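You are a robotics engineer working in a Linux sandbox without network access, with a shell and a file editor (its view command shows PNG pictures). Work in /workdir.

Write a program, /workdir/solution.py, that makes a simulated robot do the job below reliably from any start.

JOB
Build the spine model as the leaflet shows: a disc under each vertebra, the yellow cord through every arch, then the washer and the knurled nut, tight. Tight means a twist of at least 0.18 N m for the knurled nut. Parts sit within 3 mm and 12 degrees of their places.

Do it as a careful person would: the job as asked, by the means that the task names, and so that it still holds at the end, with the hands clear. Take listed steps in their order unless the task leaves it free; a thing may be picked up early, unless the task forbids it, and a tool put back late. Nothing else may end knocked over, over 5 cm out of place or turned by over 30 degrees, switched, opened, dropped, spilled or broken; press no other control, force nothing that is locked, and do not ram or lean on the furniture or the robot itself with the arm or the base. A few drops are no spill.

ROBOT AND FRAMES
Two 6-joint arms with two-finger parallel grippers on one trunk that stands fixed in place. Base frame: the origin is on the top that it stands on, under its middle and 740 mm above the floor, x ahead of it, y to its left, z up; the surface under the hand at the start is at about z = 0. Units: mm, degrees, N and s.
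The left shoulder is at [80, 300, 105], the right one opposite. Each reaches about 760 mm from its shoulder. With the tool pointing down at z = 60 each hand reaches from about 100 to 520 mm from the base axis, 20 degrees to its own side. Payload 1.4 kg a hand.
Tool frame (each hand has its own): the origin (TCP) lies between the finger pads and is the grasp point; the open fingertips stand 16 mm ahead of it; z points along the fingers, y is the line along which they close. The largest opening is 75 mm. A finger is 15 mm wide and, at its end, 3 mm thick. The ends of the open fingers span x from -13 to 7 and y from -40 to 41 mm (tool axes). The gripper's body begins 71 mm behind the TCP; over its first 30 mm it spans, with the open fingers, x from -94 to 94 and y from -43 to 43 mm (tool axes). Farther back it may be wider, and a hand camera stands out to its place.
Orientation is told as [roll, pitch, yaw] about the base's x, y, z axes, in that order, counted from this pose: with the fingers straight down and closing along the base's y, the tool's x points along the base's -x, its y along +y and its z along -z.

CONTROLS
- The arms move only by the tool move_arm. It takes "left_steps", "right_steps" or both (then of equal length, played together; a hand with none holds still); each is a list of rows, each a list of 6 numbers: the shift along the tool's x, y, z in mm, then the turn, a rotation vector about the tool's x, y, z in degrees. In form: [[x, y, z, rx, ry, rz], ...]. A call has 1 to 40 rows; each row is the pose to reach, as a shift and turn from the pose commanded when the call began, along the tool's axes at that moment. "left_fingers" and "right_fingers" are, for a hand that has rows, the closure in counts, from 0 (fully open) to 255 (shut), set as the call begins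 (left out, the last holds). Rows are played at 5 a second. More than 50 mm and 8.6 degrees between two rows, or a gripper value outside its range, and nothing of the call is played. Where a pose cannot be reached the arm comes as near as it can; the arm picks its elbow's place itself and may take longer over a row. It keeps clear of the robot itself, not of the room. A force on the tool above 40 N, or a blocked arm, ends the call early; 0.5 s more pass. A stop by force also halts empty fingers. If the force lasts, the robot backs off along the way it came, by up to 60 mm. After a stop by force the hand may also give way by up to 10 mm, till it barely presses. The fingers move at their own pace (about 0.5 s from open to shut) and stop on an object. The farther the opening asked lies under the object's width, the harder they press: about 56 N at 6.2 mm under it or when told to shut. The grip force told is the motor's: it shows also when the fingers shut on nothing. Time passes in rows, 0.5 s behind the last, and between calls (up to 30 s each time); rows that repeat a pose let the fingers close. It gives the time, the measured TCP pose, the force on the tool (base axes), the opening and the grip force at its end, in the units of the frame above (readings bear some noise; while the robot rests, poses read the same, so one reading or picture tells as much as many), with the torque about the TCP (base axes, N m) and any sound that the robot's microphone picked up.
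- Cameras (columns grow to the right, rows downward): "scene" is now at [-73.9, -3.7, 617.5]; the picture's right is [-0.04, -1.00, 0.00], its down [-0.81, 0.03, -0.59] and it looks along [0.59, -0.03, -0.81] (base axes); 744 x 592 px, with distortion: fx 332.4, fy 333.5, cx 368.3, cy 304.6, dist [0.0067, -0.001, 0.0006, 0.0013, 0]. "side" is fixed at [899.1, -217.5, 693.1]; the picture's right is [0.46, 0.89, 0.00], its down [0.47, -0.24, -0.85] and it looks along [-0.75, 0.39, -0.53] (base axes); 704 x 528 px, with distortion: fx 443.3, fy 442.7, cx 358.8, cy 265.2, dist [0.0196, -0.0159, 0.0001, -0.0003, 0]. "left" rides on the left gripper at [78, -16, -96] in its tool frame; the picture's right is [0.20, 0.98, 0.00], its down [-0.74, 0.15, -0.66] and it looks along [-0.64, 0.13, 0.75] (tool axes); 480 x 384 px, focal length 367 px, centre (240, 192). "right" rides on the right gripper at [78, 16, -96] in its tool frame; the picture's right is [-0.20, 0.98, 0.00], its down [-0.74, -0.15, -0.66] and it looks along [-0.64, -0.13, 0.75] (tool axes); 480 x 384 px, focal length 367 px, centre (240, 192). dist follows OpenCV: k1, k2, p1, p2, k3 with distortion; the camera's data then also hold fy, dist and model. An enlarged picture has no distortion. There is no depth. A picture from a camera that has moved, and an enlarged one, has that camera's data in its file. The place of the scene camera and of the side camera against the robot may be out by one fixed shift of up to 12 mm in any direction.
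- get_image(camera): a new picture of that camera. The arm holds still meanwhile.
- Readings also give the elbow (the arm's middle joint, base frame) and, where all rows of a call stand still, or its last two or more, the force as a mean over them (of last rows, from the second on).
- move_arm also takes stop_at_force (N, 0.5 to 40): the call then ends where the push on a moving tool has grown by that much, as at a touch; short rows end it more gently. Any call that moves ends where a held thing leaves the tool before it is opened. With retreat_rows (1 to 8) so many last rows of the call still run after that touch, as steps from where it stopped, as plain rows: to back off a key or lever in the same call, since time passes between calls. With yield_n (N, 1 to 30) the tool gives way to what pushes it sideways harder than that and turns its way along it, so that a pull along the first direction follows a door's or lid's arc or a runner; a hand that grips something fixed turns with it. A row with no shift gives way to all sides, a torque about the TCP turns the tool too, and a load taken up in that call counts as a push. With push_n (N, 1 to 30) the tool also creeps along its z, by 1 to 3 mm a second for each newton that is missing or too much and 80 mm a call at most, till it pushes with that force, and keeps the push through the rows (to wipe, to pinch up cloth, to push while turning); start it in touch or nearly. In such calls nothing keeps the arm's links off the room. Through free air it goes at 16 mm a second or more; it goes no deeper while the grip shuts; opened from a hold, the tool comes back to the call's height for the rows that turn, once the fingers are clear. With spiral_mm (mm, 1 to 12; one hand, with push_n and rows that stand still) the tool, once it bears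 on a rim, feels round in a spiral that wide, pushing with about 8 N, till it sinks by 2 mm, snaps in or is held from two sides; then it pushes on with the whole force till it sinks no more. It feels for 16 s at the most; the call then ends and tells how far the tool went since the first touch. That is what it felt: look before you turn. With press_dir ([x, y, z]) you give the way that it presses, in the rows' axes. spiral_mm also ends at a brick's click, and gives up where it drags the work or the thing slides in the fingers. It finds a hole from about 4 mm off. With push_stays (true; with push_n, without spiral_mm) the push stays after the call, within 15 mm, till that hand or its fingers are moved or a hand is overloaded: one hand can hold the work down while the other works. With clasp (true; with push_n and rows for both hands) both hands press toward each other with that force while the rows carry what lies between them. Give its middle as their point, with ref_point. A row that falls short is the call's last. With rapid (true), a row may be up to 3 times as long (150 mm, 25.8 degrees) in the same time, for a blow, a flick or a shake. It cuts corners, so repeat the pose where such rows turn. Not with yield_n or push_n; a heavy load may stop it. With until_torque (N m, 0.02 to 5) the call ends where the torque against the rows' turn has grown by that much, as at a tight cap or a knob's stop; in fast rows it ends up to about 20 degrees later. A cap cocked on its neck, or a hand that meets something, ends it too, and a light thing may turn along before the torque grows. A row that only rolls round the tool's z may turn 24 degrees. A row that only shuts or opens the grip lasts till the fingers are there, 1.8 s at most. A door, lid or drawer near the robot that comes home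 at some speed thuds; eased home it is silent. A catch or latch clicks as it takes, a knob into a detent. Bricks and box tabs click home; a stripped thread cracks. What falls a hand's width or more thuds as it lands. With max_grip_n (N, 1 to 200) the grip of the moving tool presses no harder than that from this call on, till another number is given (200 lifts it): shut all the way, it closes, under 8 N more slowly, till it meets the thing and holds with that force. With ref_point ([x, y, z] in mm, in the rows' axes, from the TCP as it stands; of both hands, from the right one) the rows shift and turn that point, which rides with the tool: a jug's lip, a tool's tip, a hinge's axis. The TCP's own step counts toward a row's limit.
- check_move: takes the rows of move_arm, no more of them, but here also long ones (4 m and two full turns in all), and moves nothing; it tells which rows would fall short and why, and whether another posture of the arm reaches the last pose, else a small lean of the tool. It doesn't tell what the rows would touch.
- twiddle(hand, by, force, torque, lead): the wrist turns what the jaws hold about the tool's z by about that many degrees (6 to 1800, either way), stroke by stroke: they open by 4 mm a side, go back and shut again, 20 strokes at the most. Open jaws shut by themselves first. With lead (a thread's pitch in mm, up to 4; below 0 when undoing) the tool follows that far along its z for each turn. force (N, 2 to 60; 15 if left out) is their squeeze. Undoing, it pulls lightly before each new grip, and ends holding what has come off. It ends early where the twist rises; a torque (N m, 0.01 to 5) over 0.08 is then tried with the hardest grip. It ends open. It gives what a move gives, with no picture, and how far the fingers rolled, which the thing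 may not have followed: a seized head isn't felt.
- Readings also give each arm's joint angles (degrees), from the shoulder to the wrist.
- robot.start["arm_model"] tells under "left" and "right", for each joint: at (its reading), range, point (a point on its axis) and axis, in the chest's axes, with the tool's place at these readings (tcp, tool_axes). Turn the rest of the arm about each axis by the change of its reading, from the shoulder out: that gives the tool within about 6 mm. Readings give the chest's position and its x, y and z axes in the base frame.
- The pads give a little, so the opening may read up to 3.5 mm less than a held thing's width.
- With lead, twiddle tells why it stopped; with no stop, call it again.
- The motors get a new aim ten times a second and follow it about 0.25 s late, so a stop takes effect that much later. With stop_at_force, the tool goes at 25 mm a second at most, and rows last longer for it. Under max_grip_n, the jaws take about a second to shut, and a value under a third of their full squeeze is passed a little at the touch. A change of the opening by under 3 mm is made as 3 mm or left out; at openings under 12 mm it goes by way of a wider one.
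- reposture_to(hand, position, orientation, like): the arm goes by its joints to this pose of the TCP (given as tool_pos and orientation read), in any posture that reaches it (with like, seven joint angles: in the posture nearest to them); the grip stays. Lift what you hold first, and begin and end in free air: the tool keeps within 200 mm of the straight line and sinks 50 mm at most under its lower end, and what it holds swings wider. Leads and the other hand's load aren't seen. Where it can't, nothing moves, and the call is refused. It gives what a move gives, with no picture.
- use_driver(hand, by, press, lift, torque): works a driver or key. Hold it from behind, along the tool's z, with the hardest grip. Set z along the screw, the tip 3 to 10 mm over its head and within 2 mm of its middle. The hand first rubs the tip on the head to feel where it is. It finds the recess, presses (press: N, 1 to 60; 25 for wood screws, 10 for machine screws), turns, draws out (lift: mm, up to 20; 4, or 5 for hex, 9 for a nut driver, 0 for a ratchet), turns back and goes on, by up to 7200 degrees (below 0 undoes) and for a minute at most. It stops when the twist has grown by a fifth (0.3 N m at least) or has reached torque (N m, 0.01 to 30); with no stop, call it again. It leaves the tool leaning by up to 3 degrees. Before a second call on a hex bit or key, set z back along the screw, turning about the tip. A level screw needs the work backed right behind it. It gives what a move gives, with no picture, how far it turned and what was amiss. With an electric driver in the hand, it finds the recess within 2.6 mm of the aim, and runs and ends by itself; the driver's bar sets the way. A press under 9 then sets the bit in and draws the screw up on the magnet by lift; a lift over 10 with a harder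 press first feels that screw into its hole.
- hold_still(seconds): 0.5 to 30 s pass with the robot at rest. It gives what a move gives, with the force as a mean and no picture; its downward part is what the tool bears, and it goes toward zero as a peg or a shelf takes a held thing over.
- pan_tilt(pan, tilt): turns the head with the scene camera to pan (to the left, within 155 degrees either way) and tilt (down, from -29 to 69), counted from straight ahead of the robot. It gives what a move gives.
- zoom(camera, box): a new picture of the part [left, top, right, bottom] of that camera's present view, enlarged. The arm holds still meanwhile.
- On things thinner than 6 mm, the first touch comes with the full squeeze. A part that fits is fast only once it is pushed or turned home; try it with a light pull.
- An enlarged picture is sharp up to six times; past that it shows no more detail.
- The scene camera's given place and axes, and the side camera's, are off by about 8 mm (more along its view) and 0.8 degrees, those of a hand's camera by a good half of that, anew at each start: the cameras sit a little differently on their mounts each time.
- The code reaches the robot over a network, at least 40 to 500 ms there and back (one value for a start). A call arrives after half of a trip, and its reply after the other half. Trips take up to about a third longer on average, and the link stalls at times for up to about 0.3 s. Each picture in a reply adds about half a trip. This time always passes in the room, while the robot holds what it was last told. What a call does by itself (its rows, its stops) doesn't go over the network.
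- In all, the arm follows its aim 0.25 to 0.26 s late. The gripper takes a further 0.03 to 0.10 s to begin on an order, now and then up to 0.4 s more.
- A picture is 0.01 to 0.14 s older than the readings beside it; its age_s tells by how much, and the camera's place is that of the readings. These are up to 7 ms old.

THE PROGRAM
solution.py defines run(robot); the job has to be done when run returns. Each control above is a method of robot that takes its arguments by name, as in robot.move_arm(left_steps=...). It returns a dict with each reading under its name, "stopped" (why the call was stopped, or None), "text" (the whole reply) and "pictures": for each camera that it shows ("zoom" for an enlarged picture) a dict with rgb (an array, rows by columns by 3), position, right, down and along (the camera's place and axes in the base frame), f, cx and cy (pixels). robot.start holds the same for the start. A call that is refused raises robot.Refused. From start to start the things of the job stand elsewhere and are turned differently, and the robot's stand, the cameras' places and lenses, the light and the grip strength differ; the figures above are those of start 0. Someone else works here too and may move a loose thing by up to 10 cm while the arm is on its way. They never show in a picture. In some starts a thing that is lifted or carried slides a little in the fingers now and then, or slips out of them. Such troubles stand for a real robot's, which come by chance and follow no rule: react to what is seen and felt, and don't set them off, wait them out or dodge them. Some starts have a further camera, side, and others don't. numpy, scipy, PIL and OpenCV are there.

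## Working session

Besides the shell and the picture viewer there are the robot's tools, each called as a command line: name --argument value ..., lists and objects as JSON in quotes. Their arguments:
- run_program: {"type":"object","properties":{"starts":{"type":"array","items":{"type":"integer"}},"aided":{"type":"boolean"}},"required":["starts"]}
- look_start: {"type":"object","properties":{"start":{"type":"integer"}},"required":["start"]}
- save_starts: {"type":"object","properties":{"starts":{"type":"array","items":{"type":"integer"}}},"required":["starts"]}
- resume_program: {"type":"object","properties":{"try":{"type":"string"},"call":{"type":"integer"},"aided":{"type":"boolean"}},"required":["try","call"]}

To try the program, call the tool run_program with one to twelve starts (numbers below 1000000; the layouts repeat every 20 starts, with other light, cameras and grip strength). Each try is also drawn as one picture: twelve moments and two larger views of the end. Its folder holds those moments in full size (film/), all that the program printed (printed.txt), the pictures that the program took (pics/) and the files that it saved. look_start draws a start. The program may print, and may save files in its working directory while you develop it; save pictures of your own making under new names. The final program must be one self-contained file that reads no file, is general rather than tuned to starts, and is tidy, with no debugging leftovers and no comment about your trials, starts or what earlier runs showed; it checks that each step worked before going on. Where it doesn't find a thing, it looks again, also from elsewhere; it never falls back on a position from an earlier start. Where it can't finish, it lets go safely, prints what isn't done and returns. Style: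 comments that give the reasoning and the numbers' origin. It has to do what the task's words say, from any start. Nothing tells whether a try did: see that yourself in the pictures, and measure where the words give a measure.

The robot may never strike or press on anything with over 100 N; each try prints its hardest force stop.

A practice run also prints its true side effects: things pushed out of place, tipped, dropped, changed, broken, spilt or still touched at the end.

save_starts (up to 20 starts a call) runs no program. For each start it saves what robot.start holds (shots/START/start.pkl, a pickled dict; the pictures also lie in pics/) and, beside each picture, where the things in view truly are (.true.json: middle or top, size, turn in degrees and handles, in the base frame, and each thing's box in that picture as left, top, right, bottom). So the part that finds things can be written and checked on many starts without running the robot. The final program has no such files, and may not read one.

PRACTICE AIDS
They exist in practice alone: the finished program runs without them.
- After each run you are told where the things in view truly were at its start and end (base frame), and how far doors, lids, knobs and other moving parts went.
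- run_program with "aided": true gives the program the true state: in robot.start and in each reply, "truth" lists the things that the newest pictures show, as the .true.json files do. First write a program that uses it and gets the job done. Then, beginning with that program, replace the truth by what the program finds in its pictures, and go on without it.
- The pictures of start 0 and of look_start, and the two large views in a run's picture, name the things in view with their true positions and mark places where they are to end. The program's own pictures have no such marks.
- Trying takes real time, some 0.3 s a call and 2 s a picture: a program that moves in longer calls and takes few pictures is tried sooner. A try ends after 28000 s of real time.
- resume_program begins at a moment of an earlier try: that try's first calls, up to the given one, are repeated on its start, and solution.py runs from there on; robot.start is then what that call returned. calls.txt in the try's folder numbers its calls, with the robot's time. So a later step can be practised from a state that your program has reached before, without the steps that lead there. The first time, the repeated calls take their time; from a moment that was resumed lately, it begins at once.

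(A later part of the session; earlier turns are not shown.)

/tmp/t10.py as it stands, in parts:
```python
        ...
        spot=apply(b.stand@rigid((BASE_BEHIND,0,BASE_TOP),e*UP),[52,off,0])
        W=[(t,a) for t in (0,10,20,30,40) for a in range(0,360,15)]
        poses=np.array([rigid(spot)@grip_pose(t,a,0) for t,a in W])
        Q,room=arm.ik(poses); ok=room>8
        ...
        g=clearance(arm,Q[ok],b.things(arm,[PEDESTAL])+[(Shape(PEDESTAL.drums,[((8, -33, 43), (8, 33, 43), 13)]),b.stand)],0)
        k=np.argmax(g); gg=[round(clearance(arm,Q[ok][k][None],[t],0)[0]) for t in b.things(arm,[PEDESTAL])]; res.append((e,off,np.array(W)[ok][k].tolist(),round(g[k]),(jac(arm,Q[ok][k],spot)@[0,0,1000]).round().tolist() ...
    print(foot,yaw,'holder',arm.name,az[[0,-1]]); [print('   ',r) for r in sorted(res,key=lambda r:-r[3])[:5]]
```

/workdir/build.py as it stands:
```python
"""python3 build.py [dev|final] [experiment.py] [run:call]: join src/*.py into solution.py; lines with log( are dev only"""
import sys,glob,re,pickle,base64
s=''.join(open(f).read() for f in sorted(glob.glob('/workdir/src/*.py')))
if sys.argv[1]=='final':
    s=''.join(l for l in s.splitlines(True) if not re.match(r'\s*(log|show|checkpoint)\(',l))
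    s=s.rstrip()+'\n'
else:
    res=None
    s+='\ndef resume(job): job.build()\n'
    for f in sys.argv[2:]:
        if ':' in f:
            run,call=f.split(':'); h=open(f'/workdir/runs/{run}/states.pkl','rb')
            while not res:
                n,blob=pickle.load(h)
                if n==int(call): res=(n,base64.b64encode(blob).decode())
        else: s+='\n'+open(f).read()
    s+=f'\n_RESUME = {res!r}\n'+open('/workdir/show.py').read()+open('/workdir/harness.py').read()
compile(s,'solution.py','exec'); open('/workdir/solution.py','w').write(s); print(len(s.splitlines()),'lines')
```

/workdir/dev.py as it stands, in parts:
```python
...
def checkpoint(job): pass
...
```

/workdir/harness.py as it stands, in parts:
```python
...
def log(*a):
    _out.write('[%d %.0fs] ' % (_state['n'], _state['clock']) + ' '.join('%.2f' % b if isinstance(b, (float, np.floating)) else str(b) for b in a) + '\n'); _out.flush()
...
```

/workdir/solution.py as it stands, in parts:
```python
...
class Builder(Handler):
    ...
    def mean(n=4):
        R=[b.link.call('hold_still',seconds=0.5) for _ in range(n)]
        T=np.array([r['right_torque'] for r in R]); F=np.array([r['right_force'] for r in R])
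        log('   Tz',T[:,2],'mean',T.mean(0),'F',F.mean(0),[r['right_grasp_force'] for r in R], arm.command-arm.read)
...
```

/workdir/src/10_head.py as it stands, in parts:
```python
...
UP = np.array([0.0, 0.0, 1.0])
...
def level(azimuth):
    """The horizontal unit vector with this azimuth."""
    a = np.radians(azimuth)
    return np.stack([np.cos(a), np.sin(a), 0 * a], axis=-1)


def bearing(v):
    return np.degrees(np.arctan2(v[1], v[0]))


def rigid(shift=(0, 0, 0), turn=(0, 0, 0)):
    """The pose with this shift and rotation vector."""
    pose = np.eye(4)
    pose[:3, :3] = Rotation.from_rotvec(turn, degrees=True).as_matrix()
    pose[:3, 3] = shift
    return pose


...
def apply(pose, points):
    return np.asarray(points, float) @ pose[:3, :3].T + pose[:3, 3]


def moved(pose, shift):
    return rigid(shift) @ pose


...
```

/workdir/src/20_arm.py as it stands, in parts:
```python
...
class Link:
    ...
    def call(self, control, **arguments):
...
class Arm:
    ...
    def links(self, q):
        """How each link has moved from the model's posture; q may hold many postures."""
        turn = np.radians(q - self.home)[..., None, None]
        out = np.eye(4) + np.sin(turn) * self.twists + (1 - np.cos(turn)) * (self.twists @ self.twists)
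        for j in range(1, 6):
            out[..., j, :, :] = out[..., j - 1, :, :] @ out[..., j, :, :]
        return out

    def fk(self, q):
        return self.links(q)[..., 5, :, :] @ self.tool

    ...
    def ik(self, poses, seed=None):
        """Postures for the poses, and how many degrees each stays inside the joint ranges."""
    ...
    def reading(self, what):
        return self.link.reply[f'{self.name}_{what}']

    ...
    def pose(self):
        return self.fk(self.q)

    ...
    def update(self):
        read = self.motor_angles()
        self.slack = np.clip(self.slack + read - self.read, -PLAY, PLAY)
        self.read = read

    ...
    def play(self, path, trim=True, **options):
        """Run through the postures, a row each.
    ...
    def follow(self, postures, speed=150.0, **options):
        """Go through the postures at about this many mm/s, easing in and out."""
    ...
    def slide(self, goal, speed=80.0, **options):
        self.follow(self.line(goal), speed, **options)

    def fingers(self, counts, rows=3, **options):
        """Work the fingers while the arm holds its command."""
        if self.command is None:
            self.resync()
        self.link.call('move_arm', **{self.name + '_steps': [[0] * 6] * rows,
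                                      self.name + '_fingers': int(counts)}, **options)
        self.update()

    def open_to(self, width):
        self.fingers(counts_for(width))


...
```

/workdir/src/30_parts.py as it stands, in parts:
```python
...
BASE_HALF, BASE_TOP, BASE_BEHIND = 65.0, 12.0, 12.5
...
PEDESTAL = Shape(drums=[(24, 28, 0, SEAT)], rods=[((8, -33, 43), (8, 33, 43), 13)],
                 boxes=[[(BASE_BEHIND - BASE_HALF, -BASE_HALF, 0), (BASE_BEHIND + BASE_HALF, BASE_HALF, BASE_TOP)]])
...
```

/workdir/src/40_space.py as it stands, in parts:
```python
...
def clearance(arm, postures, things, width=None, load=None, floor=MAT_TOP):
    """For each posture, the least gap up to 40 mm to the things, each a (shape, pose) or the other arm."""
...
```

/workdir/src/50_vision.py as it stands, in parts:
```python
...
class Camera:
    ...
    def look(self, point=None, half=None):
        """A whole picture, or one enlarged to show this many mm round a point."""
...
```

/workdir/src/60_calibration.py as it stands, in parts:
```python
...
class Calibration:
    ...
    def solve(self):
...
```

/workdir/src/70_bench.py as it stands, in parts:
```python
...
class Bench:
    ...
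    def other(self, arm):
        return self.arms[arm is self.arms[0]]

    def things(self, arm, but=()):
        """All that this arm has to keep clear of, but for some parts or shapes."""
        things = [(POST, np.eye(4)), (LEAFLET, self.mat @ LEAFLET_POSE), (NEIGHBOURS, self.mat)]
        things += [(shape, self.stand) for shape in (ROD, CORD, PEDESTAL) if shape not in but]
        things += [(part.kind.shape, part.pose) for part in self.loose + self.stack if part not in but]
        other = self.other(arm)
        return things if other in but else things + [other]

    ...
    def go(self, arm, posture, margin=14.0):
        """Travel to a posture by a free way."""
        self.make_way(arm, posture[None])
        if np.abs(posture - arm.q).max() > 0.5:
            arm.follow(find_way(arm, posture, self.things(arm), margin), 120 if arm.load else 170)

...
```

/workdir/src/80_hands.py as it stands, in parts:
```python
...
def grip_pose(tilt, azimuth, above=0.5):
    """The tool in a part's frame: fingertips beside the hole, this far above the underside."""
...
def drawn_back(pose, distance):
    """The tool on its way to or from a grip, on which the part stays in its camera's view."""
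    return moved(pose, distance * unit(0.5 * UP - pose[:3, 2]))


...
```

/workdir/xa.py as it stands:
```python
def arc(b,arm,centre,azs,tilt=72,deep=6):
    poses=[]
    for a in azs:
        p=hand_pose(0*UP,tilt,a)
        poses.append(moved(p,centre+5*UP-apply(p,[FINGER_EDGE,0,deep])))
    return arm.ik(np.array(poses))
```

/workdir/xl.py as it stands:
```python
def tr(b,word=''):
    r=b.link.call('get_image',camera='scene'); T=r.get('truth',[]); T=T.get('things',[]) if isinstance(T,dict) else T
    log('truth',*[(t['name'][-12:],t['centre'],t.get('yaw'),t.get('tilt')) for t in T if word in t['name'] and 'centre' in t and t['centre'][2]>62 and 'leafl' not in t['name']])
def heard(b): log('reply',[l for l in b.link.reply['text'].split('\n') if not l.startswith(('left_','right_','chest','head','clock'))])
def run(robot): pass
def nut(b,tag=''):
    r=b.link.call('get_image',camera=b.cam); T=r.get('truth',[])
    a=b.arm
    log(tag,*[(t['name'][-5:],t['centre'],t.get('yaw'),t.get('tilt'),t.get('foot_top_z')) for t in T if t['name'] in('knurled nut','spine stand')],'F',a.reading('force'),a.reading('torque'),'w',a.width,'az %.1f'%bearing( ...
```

```bash
cd /workdir && python3 - <<'E'
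s=open('/tmp/t10.py').read()
s=s.replace("W=[(t,a) for t in (0,10,20,30,40) for a in range(0,360,15)]","W=[(t,a,r) for t in (20,35,45,50) for a in range(0,360,15) for r in (-30,-15,0,15,30)]")
s=s.replace("rigid(spot)@grip_pose(t,a,0) for t,a in W","rigid(spot,r*level(a))@grip_pose(t,a,0) for t,a,r in W")
s=s.replace("k=np.argmax(g);","k=np.argmax(g-0.05*np.abs(np.array(W)[ok][:,2]));").replace(",gg))","))").replace("[:5]]","[:7]]")
open('/tmp/t10.py','w').write(s)
E
python3 /tmp/t10.py
```

```text
[[[0.0, 0.0, -1.0], [0.0, 1.0, 0.0], [0.0, 1.0, 0.0], [0.0, 1.0, 0.0], [1.0, -0.0, -0.0], [0.0, 0.0, 1.0]], [[0.0, 0.0, 1.0], [-0.0, 1.0, 0.0], [-0.0, 1.0, 0.0], [-0.0, 1.0, 0.0], [-1.0, -0.0, 0.0], [-0.0, 0.0, -1.0]]]
[280, 8] 8 holder right [ -68. -116.]
    (0, -30, [50, 105, 15], 12, [0.0, -371.0, -228.0, 12.0, -113.0, 13.0])
    (0, -15, [45, 90, 30], 12, [0.0, -378.0, -219.0, 21.0, -121.0, 25.0])
    (0, 0, [45, 90, 30], 12, [0.0, -388.0, -227.0, 14.0, -122.0, 25.0])
    (0, 15, [50, 105, 30], 12, [0.0, -397.0, -197.0, 51.0, -125.0, 25.0])
    (90, 30, [45, 45, -15], 12, [0.0, -379.0, -327.0, -108.0, 64.0, -13.0])
    (180, -30, [50, 0, 0], 12, [0.0, -342.0, -267.0, -40.0, 102.0, -0.0])
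    (180, -15, [45, 45, -15], 12, [0.0, -335.0, -323.0, -107.0, 65.0, -13.0])
[280, 8] 8 holder left [ 68. 116.]
    (0, 0, [45, 285, -30], 12, [0.0, -361.0, -251.0, -24.0, -118.0, 25.0])
    (0, 15, [45, 285, -30], 12, [0.0, -349.0, -244.0, -18.0, -119.0, 25.0])
    (0, 30, [50, 285, -15], 12, [0.0, -342.0, -294.0, -77.0, -92.0, 13.0])
    (90, -30, [50, 270, -15], 12, [0.0, -307.0, -246.0, -23.0, -111.0, 13.0])
    (90, -15, [50, 330, -15], 12, [0.0, -317.0, -379.0, -171.0, -11.0, 13.0])
    (90, 0, [45, 330, -30], 12, [0.0, -299.0, -356.0, -154.0, -50.0, 25.0])
    (90, 15, [45, 15, -30], 12, [0.0, -292.0, -360.0, -149.0, 55.0, 25.0])
[255, -35] 0 holder right [ -76. -124.]
    (0, -30, [45, 90, 15], 12, [0.0, -315.0, -244.0, -15.0, -100.0, 13.0])
    (0, -15, [45, 60, 30], 12, [0.0, -319.0, -277.0, -65.0, -104.0, 25.0])
    (0, 0, [45, 75, 30], 12, [0.0, -330.0, -244.0, -21.0, -118.0, 25.0])
    (0, 15, [50, 105, 30], 12, [0.0, -342.0, -172.0, 68.0, -119.0, 25.0])
    (90, 30, [35, 60, -30], 12, [0.0, -328.0, -291.0, -72.0, 90.0, -25.0])
    (180, -30, [50, 345, 0], 12, [0.0, -296.0, -211.0, 20.0, 106.0, -0.0])
    (180, -15, [45, 30, -15], 12, [0.0, -285.0, -282.0, -61.0, 88.0, -13.0])
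[255, -35] 0 holder left [ 64. 112.]
    (0, -15, [50, 255, -30], 12, [0.0, -397.0, -209.0, 36.0, -128.0, 26.0])
    (0, 0, [45, 255, -30], 12, [0.0, -388.0, -196.0, 52.0, -116.0, 25.0])
    (0, 15, [45, 300, -30], 12, [0.0, -376.0, -307.0, -95.0, -89.0, 25.0])
    (0, 30, [45, 270, -15], 12, [0.0, -368.0, -275.0, -44.0, -94.0, 13.0])
    (90, -30, [50, 270, -15], 12, [0.0, -332.0, -273.0, -53.0, -103.0, 13.0])
    (90, -15, [50, 330, -15], 12, [0.0, -340.0, -377.0, -172.0, 2.0, 13.0])
    (90, 0, [45, 315, -30], 12, [0.0, -319.0, -337.0, -137.0, -63.0, 25.0])
[348, 80] 0 holder right [ -52. -100.]
    (0, -30, [45, 90, 15], 12, [0.0, -466.0, -287.0, -39.0, -96.0, 13.0])
    (0, -15, [45, 60, 30], 12, [0.0, -474.0, -322.0, -90.0, -92.0, 25.0])
    (180, -30, [45, 60, -15], 12, [0.0, -457.0, -364.0, -142.0, 35.0, -13.0])
    (180, -15, [45, 45, -15], 12, [0.0, -441.0, -344.0, -118.0, 56.0, -13.0])
    (180, 0, [35, 75, -30], 12, [0.0, -427.0, -345.0, -125.0, 60.0, -25.0])
    (180, 15, [45, 75, -15], 12, [0.0, -421.0, -370.0, -155.0, 9.0, -13.0])
    (180, 30, [50, 15, 0], 12, [0.0, -401.0, -333.0, -112.0, 66.0, -0.0])
[348, 80] 0 holder left [ 68. 116.]
    (90, -30, [50, 300, -15], 12, [0.0, -335.0, -292.0, -75.0, -93.0, 13.0])
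    (90, -15, [50, 330, -15], 12, [0.0, -332.0, -357.0, -152.0, -40.0, 13.0])
    (90, 0, [45, 315, -30], 12, [0.0, -302.0, -274.0, -63.0, -105.0, 25.0])
    (90, 15, [45, 30, -30], 12, [0.0, -306.0, -366.0, -158.0, 45.0, 25.0])
    (90, 30, [50, 330, 0], 12, [0.0, -298.0, -379.0, -163.0, 3.0, 0.0])
    (180, -30, [50, 315, 0], 12, [0.0, -292.0, -378.0, -161.0, -14.0, 0.0])
    (180, -15, [45, 30, -15], 12, [0.0, -290.0, -297.0, -74.0, 84.0, 13.0])
[330, 20] 180 holder right [ -60. -108.]
    (0, -30, [35, 45, -30], 12, [0.0, -371.0, -268.0, -38.0, 101.0, -25.0])
    (0, -15, [35, 45, -30], 12, [0.0, -358.0, -268.0, -40.0, 101.0, -25.0])
    (0, 0, [45, 345, 30], 12, [0.0, -351.0, -339.0, -131.0, 71.0, 25.0])
    (0, 15, [45, 0, 30], 12, [0.0, -345.0, -370.0, -169.0, 32.0, 25.0])
    (0, 30, [45, 90, -15], 12, [0.0, -335.0, -365.0, -150.0, -19.0, -13.0])
    (90, -30, [50, 15, 15], 12, [0.0, -329.0, -369.0, -162.0, 27.0, 13.0])
    (90, -15, [45, 30, 30], 12, [0.0, -334.0, -357.0, -159.0, -46.0, 25.0])
[330, 20] 180 holder left [ 68. 116.]
    (0, -30, [45, 270, 15], 12, [0.0, -302.0, -364.0, -145.0, -27.0, -13.0])
    (0, -15, [45, 15, -30], 12, [0.0, -306.0, -350.0, -141.0, 62.0, 25.0])
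    (0, 0, [45, 15, -30], 12, [0.0, -318.0, -346.0, -138.0, 65.0, 25.0])
    (0, 15, [35, 315, 30], 12, [0.0, -323.0, -268.0, -45.0, 99.0, -25.0])
    (0, 30, [35, 315, 30], 12, [0.0, -336.0, -267.0, -43.0, 100.0, -25.0])
    (180, -15, [50, 285, -30], 12, [0.0, -387.0, -266.0, -41.0, -120.0, 26.0])
    (180, 0, [45, 300, -30], 12, [0.0, -380.0, -288.0, -69.0, -103.0, 25.0])
```

```bash
cd /workdir && cat >> xa.py <<'E'
def jac(arm,q,pt):
    L=arm.links(q)
    ax=np.einsum('jab,jb->ja',L[:,:3,:3],arm.axes); pts=np.einsum('jab,jb->ja',L[:,:3,:3],arm.points)+L[:,:3,3]
    return np.c_[np.cross(ax,pt-pts)/1000,ax]
def wrench(b,arm,n=2):
    R=[b.link.call('hold_still',seconds=0.5) for _ in range(n)]; arm.update()
    return np.r_[np.mean([r[arm.name+'_mean force'] for r in R],0),np.mean([r[arm.name+'_torque'] for r in R],0)]
E
cat > x6.py <<'E'
def resume(b):
    arm=b.other(b.arm)
    spot=apply(b.stand@rigid((BASE_BEHIND,0,BASE_TOP),90*UP),[50,22,0])
    az=bearing(spot-arm.points[0])
    goal=rigid(spot)@grip_pose(50,az+12,0)
    log(az,clearance(arm,arm.ik(goal)[0][None],b.things(arm,[PEDESTAL]),0))
    arm.open_to(14)
    b.go(arm,arm.ik(drawn_back(goal,50))[0])
    arm.slide(drawn_back(goal,20)); arm.slide(moved(goal,6*UP))
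    b.eyes[arm].look()
    b.goal,b.spot=goal,spot
    checkpoint(b)
    def rep(tag):
        w=wrench(b,arm); tau=-jac(arm,arm.read,arm.fk(arm.read)[:3,3])@w
        log(tag,'w',w,'tau',tau,'dq',arm.command-arm.read,'at',arm.pose[:3,3]-goal[:3,3])
    rep('free')
    arm.slide(moved(goal,-2*UP),20,trim=False); rep('touch')
    q=arm.ik(goal,arm.q)[0]; K=np.array([80,80,80,20,10,10.])
    for F in (3,6,9,12):
        arm.follow([q+np.degrees(jac(arm,q,spot)[:,2]*-F/K)],40,trim=False); rep('F %d'%F)
    b.eyes[arm].look()
    checkpoint(b)
E
python3 build.py dev xl.py xa.py x6.py 027_start3:644
```

```text
1782 lines
```

resume_program --try "027_start3" --call 644 --aided true

```text
start 3: the program ran to its end; ended at 1211 s after 23 calls; force stops 0; side effects: sp base is still touched; picture: runs/029_start3/film.png
truly, at the start (base frame, mm): spine stand middle [294.0, 6.0, 129.0], turned -82.0 degrees; spinal disc middle [267.0, 107.0, 14.0], turned 101.0 degrees; purple vertebra middle [431.0, -187.0, 22.0], turned -72.0 degrees; spinal disc middle [311.0, 236.0, 14.0], turned -82.0 degrees; blue vertebra middle [351.0, 136.0, 22.0], turned -92.0 degrees; spinal disc middle [434.0, 169.0, 14.0], turned 12.0 degrees; green vertebra middle [263.0, -139.0, 22.0], turned -77.0 degrees; spinal disc middle [235.0, -239.0, 14.0], turned -82.0 degrees; orange vertebra middle [215.0, 206.0, 22.0], turned -90.0 degrees; spinal disc middle [324.0, -224.0, 14.0], turned -82.0 degrees; red vertebra middle [370.0, -109.0, 22.0], turned -88.0 degrees; thick washer middle [415.0, 99.0, 12.0], turned -82.0 degrees; knurled nut middle [435.0, -40.0, 18.0], turned -82.0 degrees; muscle stimulator middle [330.0, -374.0, 59.0], turned 6.0 degrees; blue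 shorts middle [455.0, 449.0, 33.0], its own corners (two of the hem, then the upper outer ends) [[507.0, 446.0, 1.0], [487.0, 564.0, 1.0], [378.0, 565.0, 5.0], [369.0, 414.0, 3.0]], the middle of its top edge [429.0, 525.0, 1.0], 19% lying open; green lead middle [468.0, -447.0, 13.0]
truly, at the end (base frame, mm): spine stand middle [293.0, 7.0, 129.0], turned -84.0 degrees; spinal disc middle [282.0, 6.0, 107.0], turned 121.0 degrees; purple vertebra middle [307.0, 9.0, 91.0], turned -83.0 degrees; spinal disc middle [282.0, 6.0, 76.0], turned -75.0 degrees; blue vertebra middle [306.0, 11.0, 122.0], turned -79.0 degrees; spinal disc middle [281.0, 6.0, 138.0], turned -11.0 degrees; green vertebra middle [308.0, 8.0, 153.0], turned -84.0 degrees; spinal disc middle [281.0, 6.0, 200.0], turned -6.0 degrees; orange vertebra middle [307.0, 9.0, 184.0], turned -84.0 degrees; spinal disc middle [281.0, 6.0, 169.0], turned -4.0 degrees; red vertebra middle [307.0, 9.0, 215.0], turned -83.0 degrees; thick washer middle [280.0, 6.0, 229.0], turned -127.0 degrees; knurled nut middle [281.0, 6.0, 238.0], turned -120.0 degrees; spine model board middle [312.0, 9.0, 5.0], turned -82.0 degrees; spine model leaflet middle [587.0, 21.0, 133.0], turned -84.0 degrees; muscle stimulator middle [330.0, -374.0, 59.0], turned 6.0 degrees
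```

```bash
cd /workdir && ./o | cut -c1-250
```

```text
[644 0s] -50.64 [12.18]
[649 1187s] checkpoint
[651 1190s] free w [-1.42  0.95 -0.1   0.01  0.01  0.04] tau [-0.12 -0.13 -0.53 -0.31  0.04 -0.02] dq [-0.44  0.15  0.06 -1.32 -0.08 -1.05] at [ 1.18 -0.99  8.23]
[654 1194s] touch w [-0.23  0.15  2.83  0.04 -0.03 -0.01] tau [-0.03  0.82  0.98  0.4  -0.08  0.04] dq [-0.45  0.73  1.75  0.2  -0.23 -0.14] at [ 3.62 -5.02  5.25]
[657 1198s] F 3 w [ 0.16  0.35  5.67  0.04 -0.04 -0.03] tau [ 0.09  1.68  2.07  0.88 -0.2   0.08] dq [-0.6   0.95  2.27  3.91 -0.65 -0.35] at [ 2.87 -5.46  4.83]
[660 1202s] F 6 w [ 0.05 -0.23  7.7   0.03 -0.07 -0.04] tau [-0.07  2.35  3.01  1.33 -0.16  0.06] dq [-0.6   1.47  2.96  5.62 -0.87 -0.39] at [ 2.84 -5.54  4.16]
[663 1206s] F 9 w [-0.31  0.45  9.64  0.03 -0.06 -0.04] tau [-0.02  2.89  3.5   1.51 -0.22  0.07] dq [-0.52  1.93  3.6   7.46 -1.04 -0.46] at [ 2.71 -6.32  3.46]
[666 1210s] F 12 w [-0.36  0.17 11.71  0.07 -0.1  -0.01] tau [-0.06  3.52  4.33  1.89 -0.28  0.08] dq [-0.62  2.28  4.03  9.71 -1.41 -0.56] at [ 2.86 -6.8   1.98]
[667 1210s] checkpoint
[667 1210s] cpu 0.26
```

```bash
cd /workdir && cat > x6.py <<'E'
def resume(b):
    arm=b.arm; centre=b.centre; K=np.array([80,80,80,10,10,10.])
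    def own(): return -np.linalg.solve(jac(arm,arm.q,centre+9*UP),K*np.radians(arm.command-arm.read))
    A=np.arange(76,15,-4); ref={}
    for a in A:
        arm.play(arc(b,arm,centre,[a+2,a])[0],trim=False); ref[a]=(np.r_[arm.reading('force'),arm.reading('torque')],own()); log('ref',a,*ref[a])
    arm.follow(arc(b,arm,centre,np.linspace(a,88,10))[0],190,trim=False)
    arm.follow(arc(b,arm,centre,[84,80])[0],190,trim=False)
    b.ref=ref
    checkpoint(b)
    arm.fingers(255,7); nut(b,'grip')
    for a in A:
        arm.play(arc(b,arm,centre,[a+2,a])[0],trim=False); o=own()-ref[a][1]; log('  own',o); nut(b,'to %d'%a)
        if o[5]>0.7: break
    checkpoint(b)
E
python3 build.py dev xl.py xa.py x6.py 029_start3:667
```

```text
1775 lines
```

resume_program --try "029_start3" --call 667 --aided true

```text
start 3: the program ran to its end; ended at 1242 s after 28 calls; force stops 0; side effects: sp base is still touched; sp nut is still touched; picture: runs/030_start3/film.png
truly, at the start (base frame, mm): spine stand middle [294.0, 6.0, 129.0], turned -82.0 degrees; spinal disc middle [267.0, 107.0, 14.0], turned 101.0 degrees; purple vertebra middle [431.0, -187.0, 22.0], turned -72.0 degrees; spinal disc middle [311.0, 236.0, 14.0], turned -82.0 degrees; blue vertebra middle [351.0, 136.0, 22.0], turned -92.0 degrees; spinal disc middle [434.0, 169.0, 14.0], turned 12.0 degrees; green vertebra middle [263.0, -139.0, 22.0], turned -77.0 degrees; spinal disc middle [235.0, -239.0, 14.0], turned -82.0 degrees; orange vertebra middle [215.0, 206.0, 22.0], turned -90.0 degrees; spinal disc middle [324.0, -224.0, 14.0], turned -82.0 degrees; red vertebra middle [370.0, -109.0, 22.0], turned -88.0 degrees; thick washer middle [415.0, 99.0, 12.0], turned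 -82.0 degrees; knurled nut middle [435.0, -40.0, 18.0], turned -82.0 degrees; muscle stimulator middle [330.0, -374.0, 59.0], turned 6.0 degrees; blue shorts middle [455.0, 449.0, 33.0], its own corners (two of the hem, then the upper outer ends) [[507.0, 446.0, 1.0], [487.0, 564.0, 1.0], [378.0, 565.0, 5.0], [369.0, 414.0, 3.0]], the middle of its top edge [429.0, 525.0, 1.0], 19% lying open; green lead middle [468.0, -447.0, 13.0]
truly, at the end (base frame, mm): spine stand middle [293.0, 7.0, 129.0], turned -84.0 degrees; spinal disc middle [282.0, 6.0, 107.0], turned 121.0 degrees; purple vertebra middle [307.0, 9.0, 91.0], turned -83.0 degrees; spinal disc middle [282.0, 6.0, 76.0], turned -75.0 degrees; blue vertebra middle [306.0, 11.0, 122.0], turned -79.0 degrees; spinal disc middle [281.0, 6.0, 138.0], turned -11.0 degrees; green vertebra middle [308.0, 8.0, 153.0], turned -84.0 degrees; spinal disc middle [281.0, 6.0, 200.0], turned -6.0 degrees; orange vertebra middle [307.0, 9.0, 184.0], turned -84.0 degrees; spinal disc middle [281.0, 6.0, 169.0], turned -4.0 degrees; red vertebra middle [307.0, 9.0, 215.0], turned -84.0 degrees; thick washer middle [280.0, 6.0, 229.0], turned -127.0 degrees; knurled nut middle [281.0, 6.0, 238.0], turned -135.0 degrees; spine model board middle [312.0, 9.0, 5.0], turned -82.0 degrees; spine model leaflet middle [587.0, 21.0, 133.0], turned -84.0 degrees; muscle stimulator middle [330.0, -374.0, 59.0], turned 6.0 degrees
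```

```bash
cd /workdir && cat runs/030_start3/out.txt | sed 's/, \[10.0, 248.0\]//; s/, \[231.0, 246.0\]//; s/\.0\([],]\)/\1/g' | cut -c1-200
```

```text
[668 1212s] ref 76 [ 2.9   0.3   2.   -0.03  0.01  0.08] [ 4.72  2.15  3.49 -1.31  0.73  0.8 ]
[669 1213s] ref 72 [ 0.6  -0.4   0.    0.02  0.02  0.05] [ 4.93  0.07  1.82 -0.6   0.67  0.9 ]
[670 1214s] ref 68 [ 1.3  -0.2   1.4   0.    0.02  0.07] [ 4.1   1.76  2.92 -0.97  0.72  0.59]
[671 1215s] ref 64 [ 1.8   1.1   1.8  -0.03  0.06  0.  ] [ 4.18  2.13  3.93 -1.24  0.87  0.56]
[672 1216s] ref 60 [ 0.5   0.7  -0.8  -0.03 -0.01  0.01] [ 4.31  1.23  2.75 -0.86  0.77  0.65]
[673 1217s] ref 56 [ 0.8   0.8   0.4  -0.02 -0.02  0.04] [ 5.63  1.11  3.75 -1.    1.14  0.76]
[674 1218s] ref 52 [ 0.4  -1.6   0.    0.01 -0.01  0.04] [ 0.76 -1.61  0.08  0.07  0.08  0.32]
[675 1220s] ref 48 [ 0.   -2.2  -0.4   0.02 -0.01  0.02] [-0.53 -6.04 -5.95  1.77 -1.13  0.73]
[676 1221s] ref 44 [ 0.5  -0.7  -0.4   0.01  0.    0.03] [-0.64 -4.9  -4.44  1.26 -0.97  0.62]
[677 1222s] ref 40 [-0.4  -2.1  -1.2  -0.01 -0.02  0.02] [-0.46 -6.09 -5.89  1.62 -1.32  0.87]
[678 1223s] ref 36 [ 0.4  -1.4  -1.7   0.03  0.01  0.05] [ 0.13 -6.65 -4.88  1.48 -1.11  1.09]
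[679 1224s] ref 32 [ 0.3  -0.8  -0.7  -0.01  0.01  0.05] [-0.23 -6.21 -5.8   1.54 -1.56  1.08]
[680 1225s] ref 28 [ 0.5  -2.   -0.1   0.07 -0.01  0.06] [ 0.72 -3.81 -3.82  0.93 -1.05  0.83]
[681 1226s] ref 24 [ 0.2  -1.9  -0.4   0.03 -0.04  0.02] [ 0.66 -8.17 -7.59  1.85 -2.21  1.73]
[682 1228s] ref 20 [ 1.2  -1.5  -1.5  -0.02  0.    0.01] [ 0.13 -5.93 -5.03  1.25 -1.48  1.26]
[683 1229s] ref 16 [ 0.2  -2.   -1.9   0.    0.05  0.02] [ 1.22 -4.78 -3.54  0.91 -0.99  1.17]
[685 1233s] checkpoint
[687 1236s] grip ('stand', [293, 7, 129], -84, 0) ('d nut', [281, 6, 238], -120, 0) F [2.7, 0, 0.4] [0.25, 0.17, 0.2] w 25.40 az 79.6 [278.29  -0.02 248.13]
[688 1237s]   own [ 1.91 -1.17  1.02 -0.16  0.27  0.46]
[689 1237s] to 76 ('stand', [293, 7, 129], -84, 0) ('d nut', [281, 6, 238], -124, 0) F [1.5, -0.9, 3.4] [-0.16, 0.16, 0.14] w 25.40 az 76.1 [278.21  -0.16 247.93]
[690 1239s]   own [ 2.13  1.02  3.07 -0.92  0.46  0.39]
[691 1239s] to 72 ('stand', [293, 7, 129], -84, 0) ('d nut', [281, 6, 238], -128, 0) F [5.3, -0.8, 1.3] [0.08, 0.23, 0.53] w 25.40 az 72.3 [277.95  -0.05 248.12]
[692 1240s]   own [ 1.82 -2.03 -0.38  0.25  0.11  0.54]
[693 1240s] to 68 ('stand', [293, 7, 129], -84, 0) ('d nut', [281, 6, 238], -131, 0) F [2, -0.4, 2.4] [0.03, 0.08, 0.17] w 25.40 az 68.3 [277.76  -0.07 248.04]
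[694 1242s]   own [ 3.37 -2.66 -0.16  0.28  0.31  0.88]
[695 1242s] to 64 ('stand', [293, 7, 129], -84, 0) ('d nut', [281, 6, 238], -135, 0) F [0.9, -3.5, 1.1] [0.01, -0.05, 0.27] w 25.40 az 64.7 [277.21  -0.08 247.94]
[695 1242s] checkpoint
[695 1242s] cpu 0.35
```

```bash
cd /workdir && cat > x6.py <<'E'
def resume(b):
    arm=b.arm; centre=b.centre
    for stroke in range(3):
        arm.fingers(255,7); nut(b,'grip')
        for a in np.arange(74,15,-6):
            arm.play(arc(b,arm,centre,[a+4,a+2,a])[0],trim=False)
            extra=[l for l in b.link.reply['text'].split('\n') if not l.startswith(('left','right','chest','head','clock'))]
            T=[arm.reading('torque')[2]]+[b.link.call('hold_still',seconds=0.5)['right_torque'][2] for _ in range(3)]
            nut(b,'to %d T %s %.2f %s'%(a,T,np.mean(T),extra))
            if np.median(T)>0.8: return
        arm.open_to(46); nut(b,'open')
        arm.follow(arc(b,arm,centre,np.linspace(a,88,10))[0],190,trim=False)
        arm.follow(arc(b,arm,centre,[84,80])[0],190,trim=False)
E
python3 build.py dev xl.py xa.py x6.py 029_start3:667
```

```text
1773 lines
```

resume_program --try "029_start3" --call 667 --aided true

```text
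start 3: the program ran to its end; ended at 1398 s after 168 calls; force stops 0; side effects: sp base is still touched; picture: runs/031_start3/film.png
truly, at the start (base frame, mm): spine stand middle [294.0, 6.0, 129.0], turned -82.0 degrees; spinal disc middle [267.0, 107.0, 14.0], turned 101.0 degrees; purple vertebra middle [431.0, -187.0, 22.0], turned -72.0 degrees; spinal disc middle [311.0, 236.0, 14.0], turned -82.0 degrees; blue vertebra middle [351.0, 136.0, 22.0], turned -92.0 degrees; spinal disc middle [434.0, 169.0, 14.0], turned 12.0 degrees; green vertebra middle [263.0, -139.0, 22.0], turned -77.0 degrees; spinal disc middle [235.0, -239.0, 14.0], turned -82.0 degrees; orange vertebra middle [215.0, 206.0, 22.0], turned -90.0 degrees; spinal disc middle [324.0, -224.0, 14.0], turned -82.0 degrees; red vertebra middle [370.0, -109.0, 22.0], turned -88.0 degrees; thick washer middle [415.0, 99.0, 12.0], turned -82.0 degrees; knurled nut middle [435.0, -40.0, 18.0], turned -82.0 degrees; muscle stimulator middle [330.0, -374.0, 59.0], turned 6.0 degrees; blue shorts middle [455.0, 449.0, 33.0], its own corners (two of the hem, then the upper outer ends) [[507.0, 446.0, 1.0], [487.0, 564.0, 1.0], [378.0, 565.0, 5.0], [369.0, 414.0, 3.0]], the middle of its top edge [429.0, 525.0, 1.0], 19% lying open; green lead middle [468.0, -447.0, 13.0]
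truly, at the end (base frame, mm): spine stand middle [282.0, -2.0, 129.0], turned -96.0 degrees; spinal disc middle [271.0, 0.0, 107.0], turned 108.0 degrees; purple vertebra middle [297.0, -3.0, 91.0], turned -96.0 degrees; spinal disc middle [271.0, 0.0, 76.0], turned -88.0 degrees; blue vertebra middle [296.0, -1.0, 122.0], turned -92.0 degrees; spinal disc middle [271.0, -1.0, 138.0], turned -24.0 degrees; green vertebra middle [297.0, -4.0, 153.0], turned -96.0 degrees; spinal disc middle [271.0, 0.0, 200.0], turned -19.0 degrees; orange vertebra middle [296.0, -3.0, 184.0], turned -97.0 degrees; spinal disc middle [271.0, 0.0, 169.0], turned -17.0 degrees; red vertebra middle [296.0, -3.0, 215.0], turned -96.0 degrees; thick washer middle [270.0, 0.0, 229.0], turned -140.0 degrees; knurled nut middle [271.0, 0.0, 238.0], turned -177.0 degrees; spine model board middle [312.0, 9.0, 5.0], turned -82.0 degrees; spine model leaflet middle [587.0, 21.0, 133.0], turned -84.0 degrees; muscle stimulator middle [330.0, -374.0, 59.0], turned 6.0 degrees
```

```bash
cd /workdir && cat runs/031_start3/out.txt | sed 's/, \[10.0, 248.0\]//; s/, \[23[01].0, 24[56].0\]//; s/\.0\([],]\)/\1/g' | cut -c1-190
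```

```text
[669 1213s] grip ('stand', [293, 7, 129], -84, 0) ('d nut', [281, 6, 238], -120, 0) F [0.3, -1, 2.2] [0.08, 0.06, 0.11] w 25.40 az 79.7 [278.62   1.49 247.42]
[674 1218s] to 74 T [0.19, 0.23, 0.34, 0.18] 0.23 [] ('stand', [293, 7, 129], -84, 0) ('d nut', [281, 6, 238], -126, 0) F [2.2, -1.2, 1.1] [0.08, 0.08, 0.18] w 25.40 az 74.4 [278.68   1.24 2
[679 1223s] to 68 T [0.39, 0.18, 0.35, 0.21] 0.28 [] ('stand', [293, 7, 129], -84, 0) ('d nut', [281, 6, 238], -132, 0) F [1.7, -0.2, 0.6] [-0.14, -0.12, 0.21] w 25.40 az 68.8 [278.33   1.07
[684 1229s] to 62 T [0.45, 0.22, 0.19, 0.35] 0.30 [] ('stand', [293, 7, 129], -84, 0) ('d nut', [281, 6, 238], -138, 0) F [1.8, -1.1, 0.9] [0.28, 0.05, 0.35] w 25.20 az 62.8 [277.76   1.23 2
[689 1234s] to 56 T [0.53, 0.21, 0.2, 0.2] 0.28 [] ('stand', [292, 6, 129], -85, 0) ('d nut', [280, 5, 238], -144, 0) F [0.8, 0.2, -0.6] [-0.12, -0.11, 0.2] w 25.20 az 56.6 [276.36   1.06 24
[694 1240s] to 50 T [0.67, 0.34, 0.27, 0.31] 0.40 [] ('stand', [292, 6, 129], -85, 0) ('d nut', [280, 5, 238], -150, 0) F [0.9, -2.5, -1.9] [0.04, 0.05, 0.31] w 25.40 az 50.9 [275.81   1.38 
[699 1245s] to 44 T [0.7, 0.39, 0.28, 0.31] 0.42 [] ('stand', [291, 6, 129], -86, 0) ('d nut', [279, 5, 238], -155, 0) F [1.4, -1.4, -0.9] [-0.09, 0.08, 0.31] w 25.40 az 45.2 [274.65   1.62 
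[704 1250s] to 38 T [0.58, 0.35, 0.33, 0.37] 0.41 [] ('stand', [290, 5, 129], -87, 0) ('d nut', [278, 4, 238], -158, 0) F [0.9, -3.2, -0.2] [0.14, -0.02, 0.37] w 25.60 az 39.4 [273.72   1.29
[709 1255s] to 32 T [0.57, 0.32, 0.39, 0.28] 0.39 [] ('stand', [290, 5, 129], -87, 0) ('d nut', [278, 4, 238], -159, 0) F [-0.8, -3.5, -0.4] [0.03, 0.02, 0.28] w 26.30 az 33.5 [272.96   1.38
[714 1261s] to 26 T [0.39, 0.34, 0.23, 0.27] 0.31 [] ('stand', [290, 5, 129], -87, 0) ('d nut', [278, 4, 238], -160, 0) F [-0.1, -2.2, -0.4] [0.09, 0.06, 0.27] w 26.70 az 27.3 [273.2    1.94
[719 1266s] to 20 T [0.4, 0.22, 0.28, 0.34] 0.31 [] ('stand', [290, 5, 129], -87, 0) ('d nut', [278, 4, 238], -160, 0) F [1.2, -3, -0.1] [0.22, 0.18, 0.34] w 26.80 az 21.1 [274.07   2.93 247
[721 1268s] open ('stand', [290, 5, 129], -87, 0) ('d nut', [278, 4, 238], -160, 0) F [0.4, 0.3, -0.5] [0.02, 0.01, 0.05] w 46.80 az 19.8 [275.38   2.36 247.64]
[725 1275s] grip ('stand', [290, 5, 129], -87, 0) ('d nut', [278, 4, 238], -160, 0) F [1.5, -1.2, 1.1] [0.03, 0.01, 0.25] w 25.90 az 80.1 [276.46   0.02 247.09]
[730 1281s] to 74 T [0.37, 0.27, 0.26, 0.29] 0.30 [] ('stand', [290, 5, 129], -87, 0) ('d nut', [278, 5, 238], -161, 0) F [1.6, -0.8, 1.1] [-0.04, -0.04, 0.29] w 26.40 az 75.3 [276.52   0.59
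[735 1286s] to 68 T [0.32, 0.2, 0.25, 0.25] 0.26 [] ('stand', [290, 5, 129], -87, 0) ('d nut', [278, 5, 238], -161, 0) F [2.2, -1, 0.3] [0.02, -0.08, 0.25] w 26.70 az 69.2 [276.2    1.08 246
[740 1291s] to 62 T [0.12, 0.12, 0.1, 0.1] 0.11 [] ('stand', [290, 5, 129], -87, 0) ('d nut', [278, 5, 238], -161, 0) F [0.2, -0.2, -1.4] [0, -0.08, 0.1] w 26.80 az 62.5 [276.52   1.12 246.8
[745 1297s] to 56 T [0.2, 0.06, 0.08, 0.08] 0.11 [] ('stand', [290, 5, 129], -87, 0) ('d nut', [278, 5, 238], -161, 0) F [1.8, 0.3, 0] [-0.02, -0.11, 0.08] w 26.50 az 56.4 [275.9    1.88 246
[750 1302s] to 50 T [0.08, 0.06, -0.02, 0.04] 0.04 [] ('stand', [290, 5, 129], -87, 0) ('d nut', [278, 5, 238], -161, 0) F [0, -2.7, 0.1] [0.01, 0.08, 0.04] w 26.00 az 50.3 [275.69   2.3  24
[755 1307s] to 44 T [0.11, 0.14, 0.02, 0.07] 0.09 [] ('stand', [290, 5, 129], -87, 0) ('d nut', [278, 5, 238], -161, 0) F [-1.4, -3, 0.1] [-0.01, 0.2, 0.07] w 25.20 az 44.8 [276.2    3.01 24
[760 1313s] to 38 T [0.5, 0.44, 0.37, 0.21] 0.38 [] ('stand', [290, 5, 129], -87, 0) ('d nut', [278, 4, 238], -162, 0) F [3.6, 0.8, 0] [-0.02, 0.03, 0.21] w 25.10 az 39.0 [276.37   3.46 246.
[765 1318s] to 32 T [0.78, 0.47, 0.5, 0.31] 0.52 [] ('stand', [289, 3, 129], -89, 0) ('d nut', [277, 3, 238], -165, 0) F [1.8, -1.2, -0.2] [-0.09, 0, 0.31] w 25.50 az 33.2 [275.16   2.99 247
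[770 1323s] to 26 T [0.45, 0.45, 0.32, 0.35] 0.39 [] ('stand', [288, 3, 129], -90, 0) ('d nut', [276, 3, 238], -167, 0) F [4.4, -0.3, 0.1] [-0.09, 0.06, 0.35] w 25.90 az 27.2 [275.38   2.97 
[775 1329s] to 20 T [0.43, 0.42, 0.4, 0.33] 0.40 [] ('stand', [287, 2, 129], -91, 0) ('d nut', [275, 3, 238], -168, 0) F [2.5, -1.1, 0.6] [-0.21, 0.02, 0.33] w 26.40 az 20.9 [275.65   2.93 2
[777 1330s] open ('stand', [287, 2, 129], -91, 0) ('d nut', [275, 3, 238], -168, 0) F [0.1, -2.5, -1.3] [-0.01, -0.01, 0.03] w 46.40 az 20.5 [275.75   2.72 246.38]
[781 1338s] grip ('stand', [287, 2, 129], -91, 0) ('d nut', [275, 3, 238], -168, 0) F [0.8, -1, -0.4] [0.05, 0.01, 0.12] w 25.00 az 80.2 [275.32   0.14 248.05]
[786 1343s] to 74 T [0.58, 0.26, 0.45, 0.25] 0.39 [] ('stand', [287, 2, 129], -92, 0) ('d nut', [275, 2, 238], -170, 0) F [0.9, -2, 1.8] [-0.04, 0.07, 0.25] w 25.20 az 75.6 [273.64   0.2  24
[791 1349s] to 68 T [0.38, 0.38, 0.27, 0.3] 0.33 [] ('stand', [286, 2, 129], -92, 0) ('d nut', [274, 2, 238], -171, 0) F [0.7, -0.9, 3.7] [-0.17, -0.07, 0.3] w 25.70 az 69.7 [273.39   1.39 2
[796 1354s] to 62 T [0.34, 0.29, 0.34, 0.31] 0.32 [] ('stand', [286, 2, 129], -92, 0) ('d nut', [274, 2, 238], -171, 0) F [1.7, -0.7, 0.9] [-0.11, -0.07, 0.31] w 26.30 az 63.8 [273.85   2.24
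[801 1360s] to 56 T [0.7, 0.33, 0.22, 0.29] 0.39 [] ('stand', [286, 2, 129], -92, 0) ('d nut', [274, 2, 238], -172, 0) F [1.3, 1.1, -1] [-0.09, -0.21, 0.29] w 26.70 az 57.7 [274.28   3.06 24
[806 1365s] to 50 T [0.26, 0.28, 0.27, 0.27] 0.27 [] ('stand', [286, 2, 129], -92, 0) ('d nut', [274, 2, 238], -172, 0) F [2, -0.2, -0.3] [-0.02, -0.11, 0.27] w 26.70 az 50.9 [275.36   3.79 
[811 1370s] to 44 T [0.22, 0.11, 0.11, 0.13] 0.14 [] ('stand', [286, 1, 129], -92, 0) ('d nut', [274, 2, 238], -172, 0) F [3.6, 2.2, 0.3] [0.04, -0.07, 0.13] w 26.10 az 44.7 [276.42   4.37 2
[816 1375s] to 38 T [-0.14, 0.03, 0.03, 0.02] -0.02 [] ('stand', [286, 1, 129], -92, 0) ('d nut', [274, 2, 238], -172, 0) F [4.4, 1.7, 0.4] [-0.06, -0.06, 0.02] w 25.20 az 38.0 [277.67   4.7
[821 1381s] to 32 T [0.45, 0.25, 0.27, 0.29] 0.32 [] ('stand', [286, 1, 129], -92, 0) ('d nut', [274, 2, 238], -172, 0) F [4.4, 1.3, -0.7] [-0.12, -0.09, 0.29] w 24.80 az 32.6 [278.21   5.04
[826 1386s] to 26 T [0.41, 0.37, 0.36, 0.3] 0.36 [] ('stand', [285, 1, 129], -93, 0) ('d nut', [273, 1, 238], -173, 0) F [5.5, 1.6, -0.7] [-0.07, 0.13, 0.3] w 24.70 az 26.4 [279.37   4.8  24
[831 1391s] to 20 T [0.63, 0.34, 0.3, 0.36] 0.41 [] ('stand', [282, -2, 129], -96, 0) ('d nut', [271, 0, 238], -177, 0) F [2.7, -1.5, -0.3] [-0.14, 0.14, 0.36] w 25.00 az 20.3 [277.3    2.68
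[833 1393s] open ('stand', [282, -2, 129], -96, 0) ('d nut', [271, 0, 238], -177, 0) F [0.3, -0.8, -1.6] [0.01, 0, 0.04] w 46.90 az 19.9 [277.18   2.33 248.14]
[835 1398s] cpu 1.70
```

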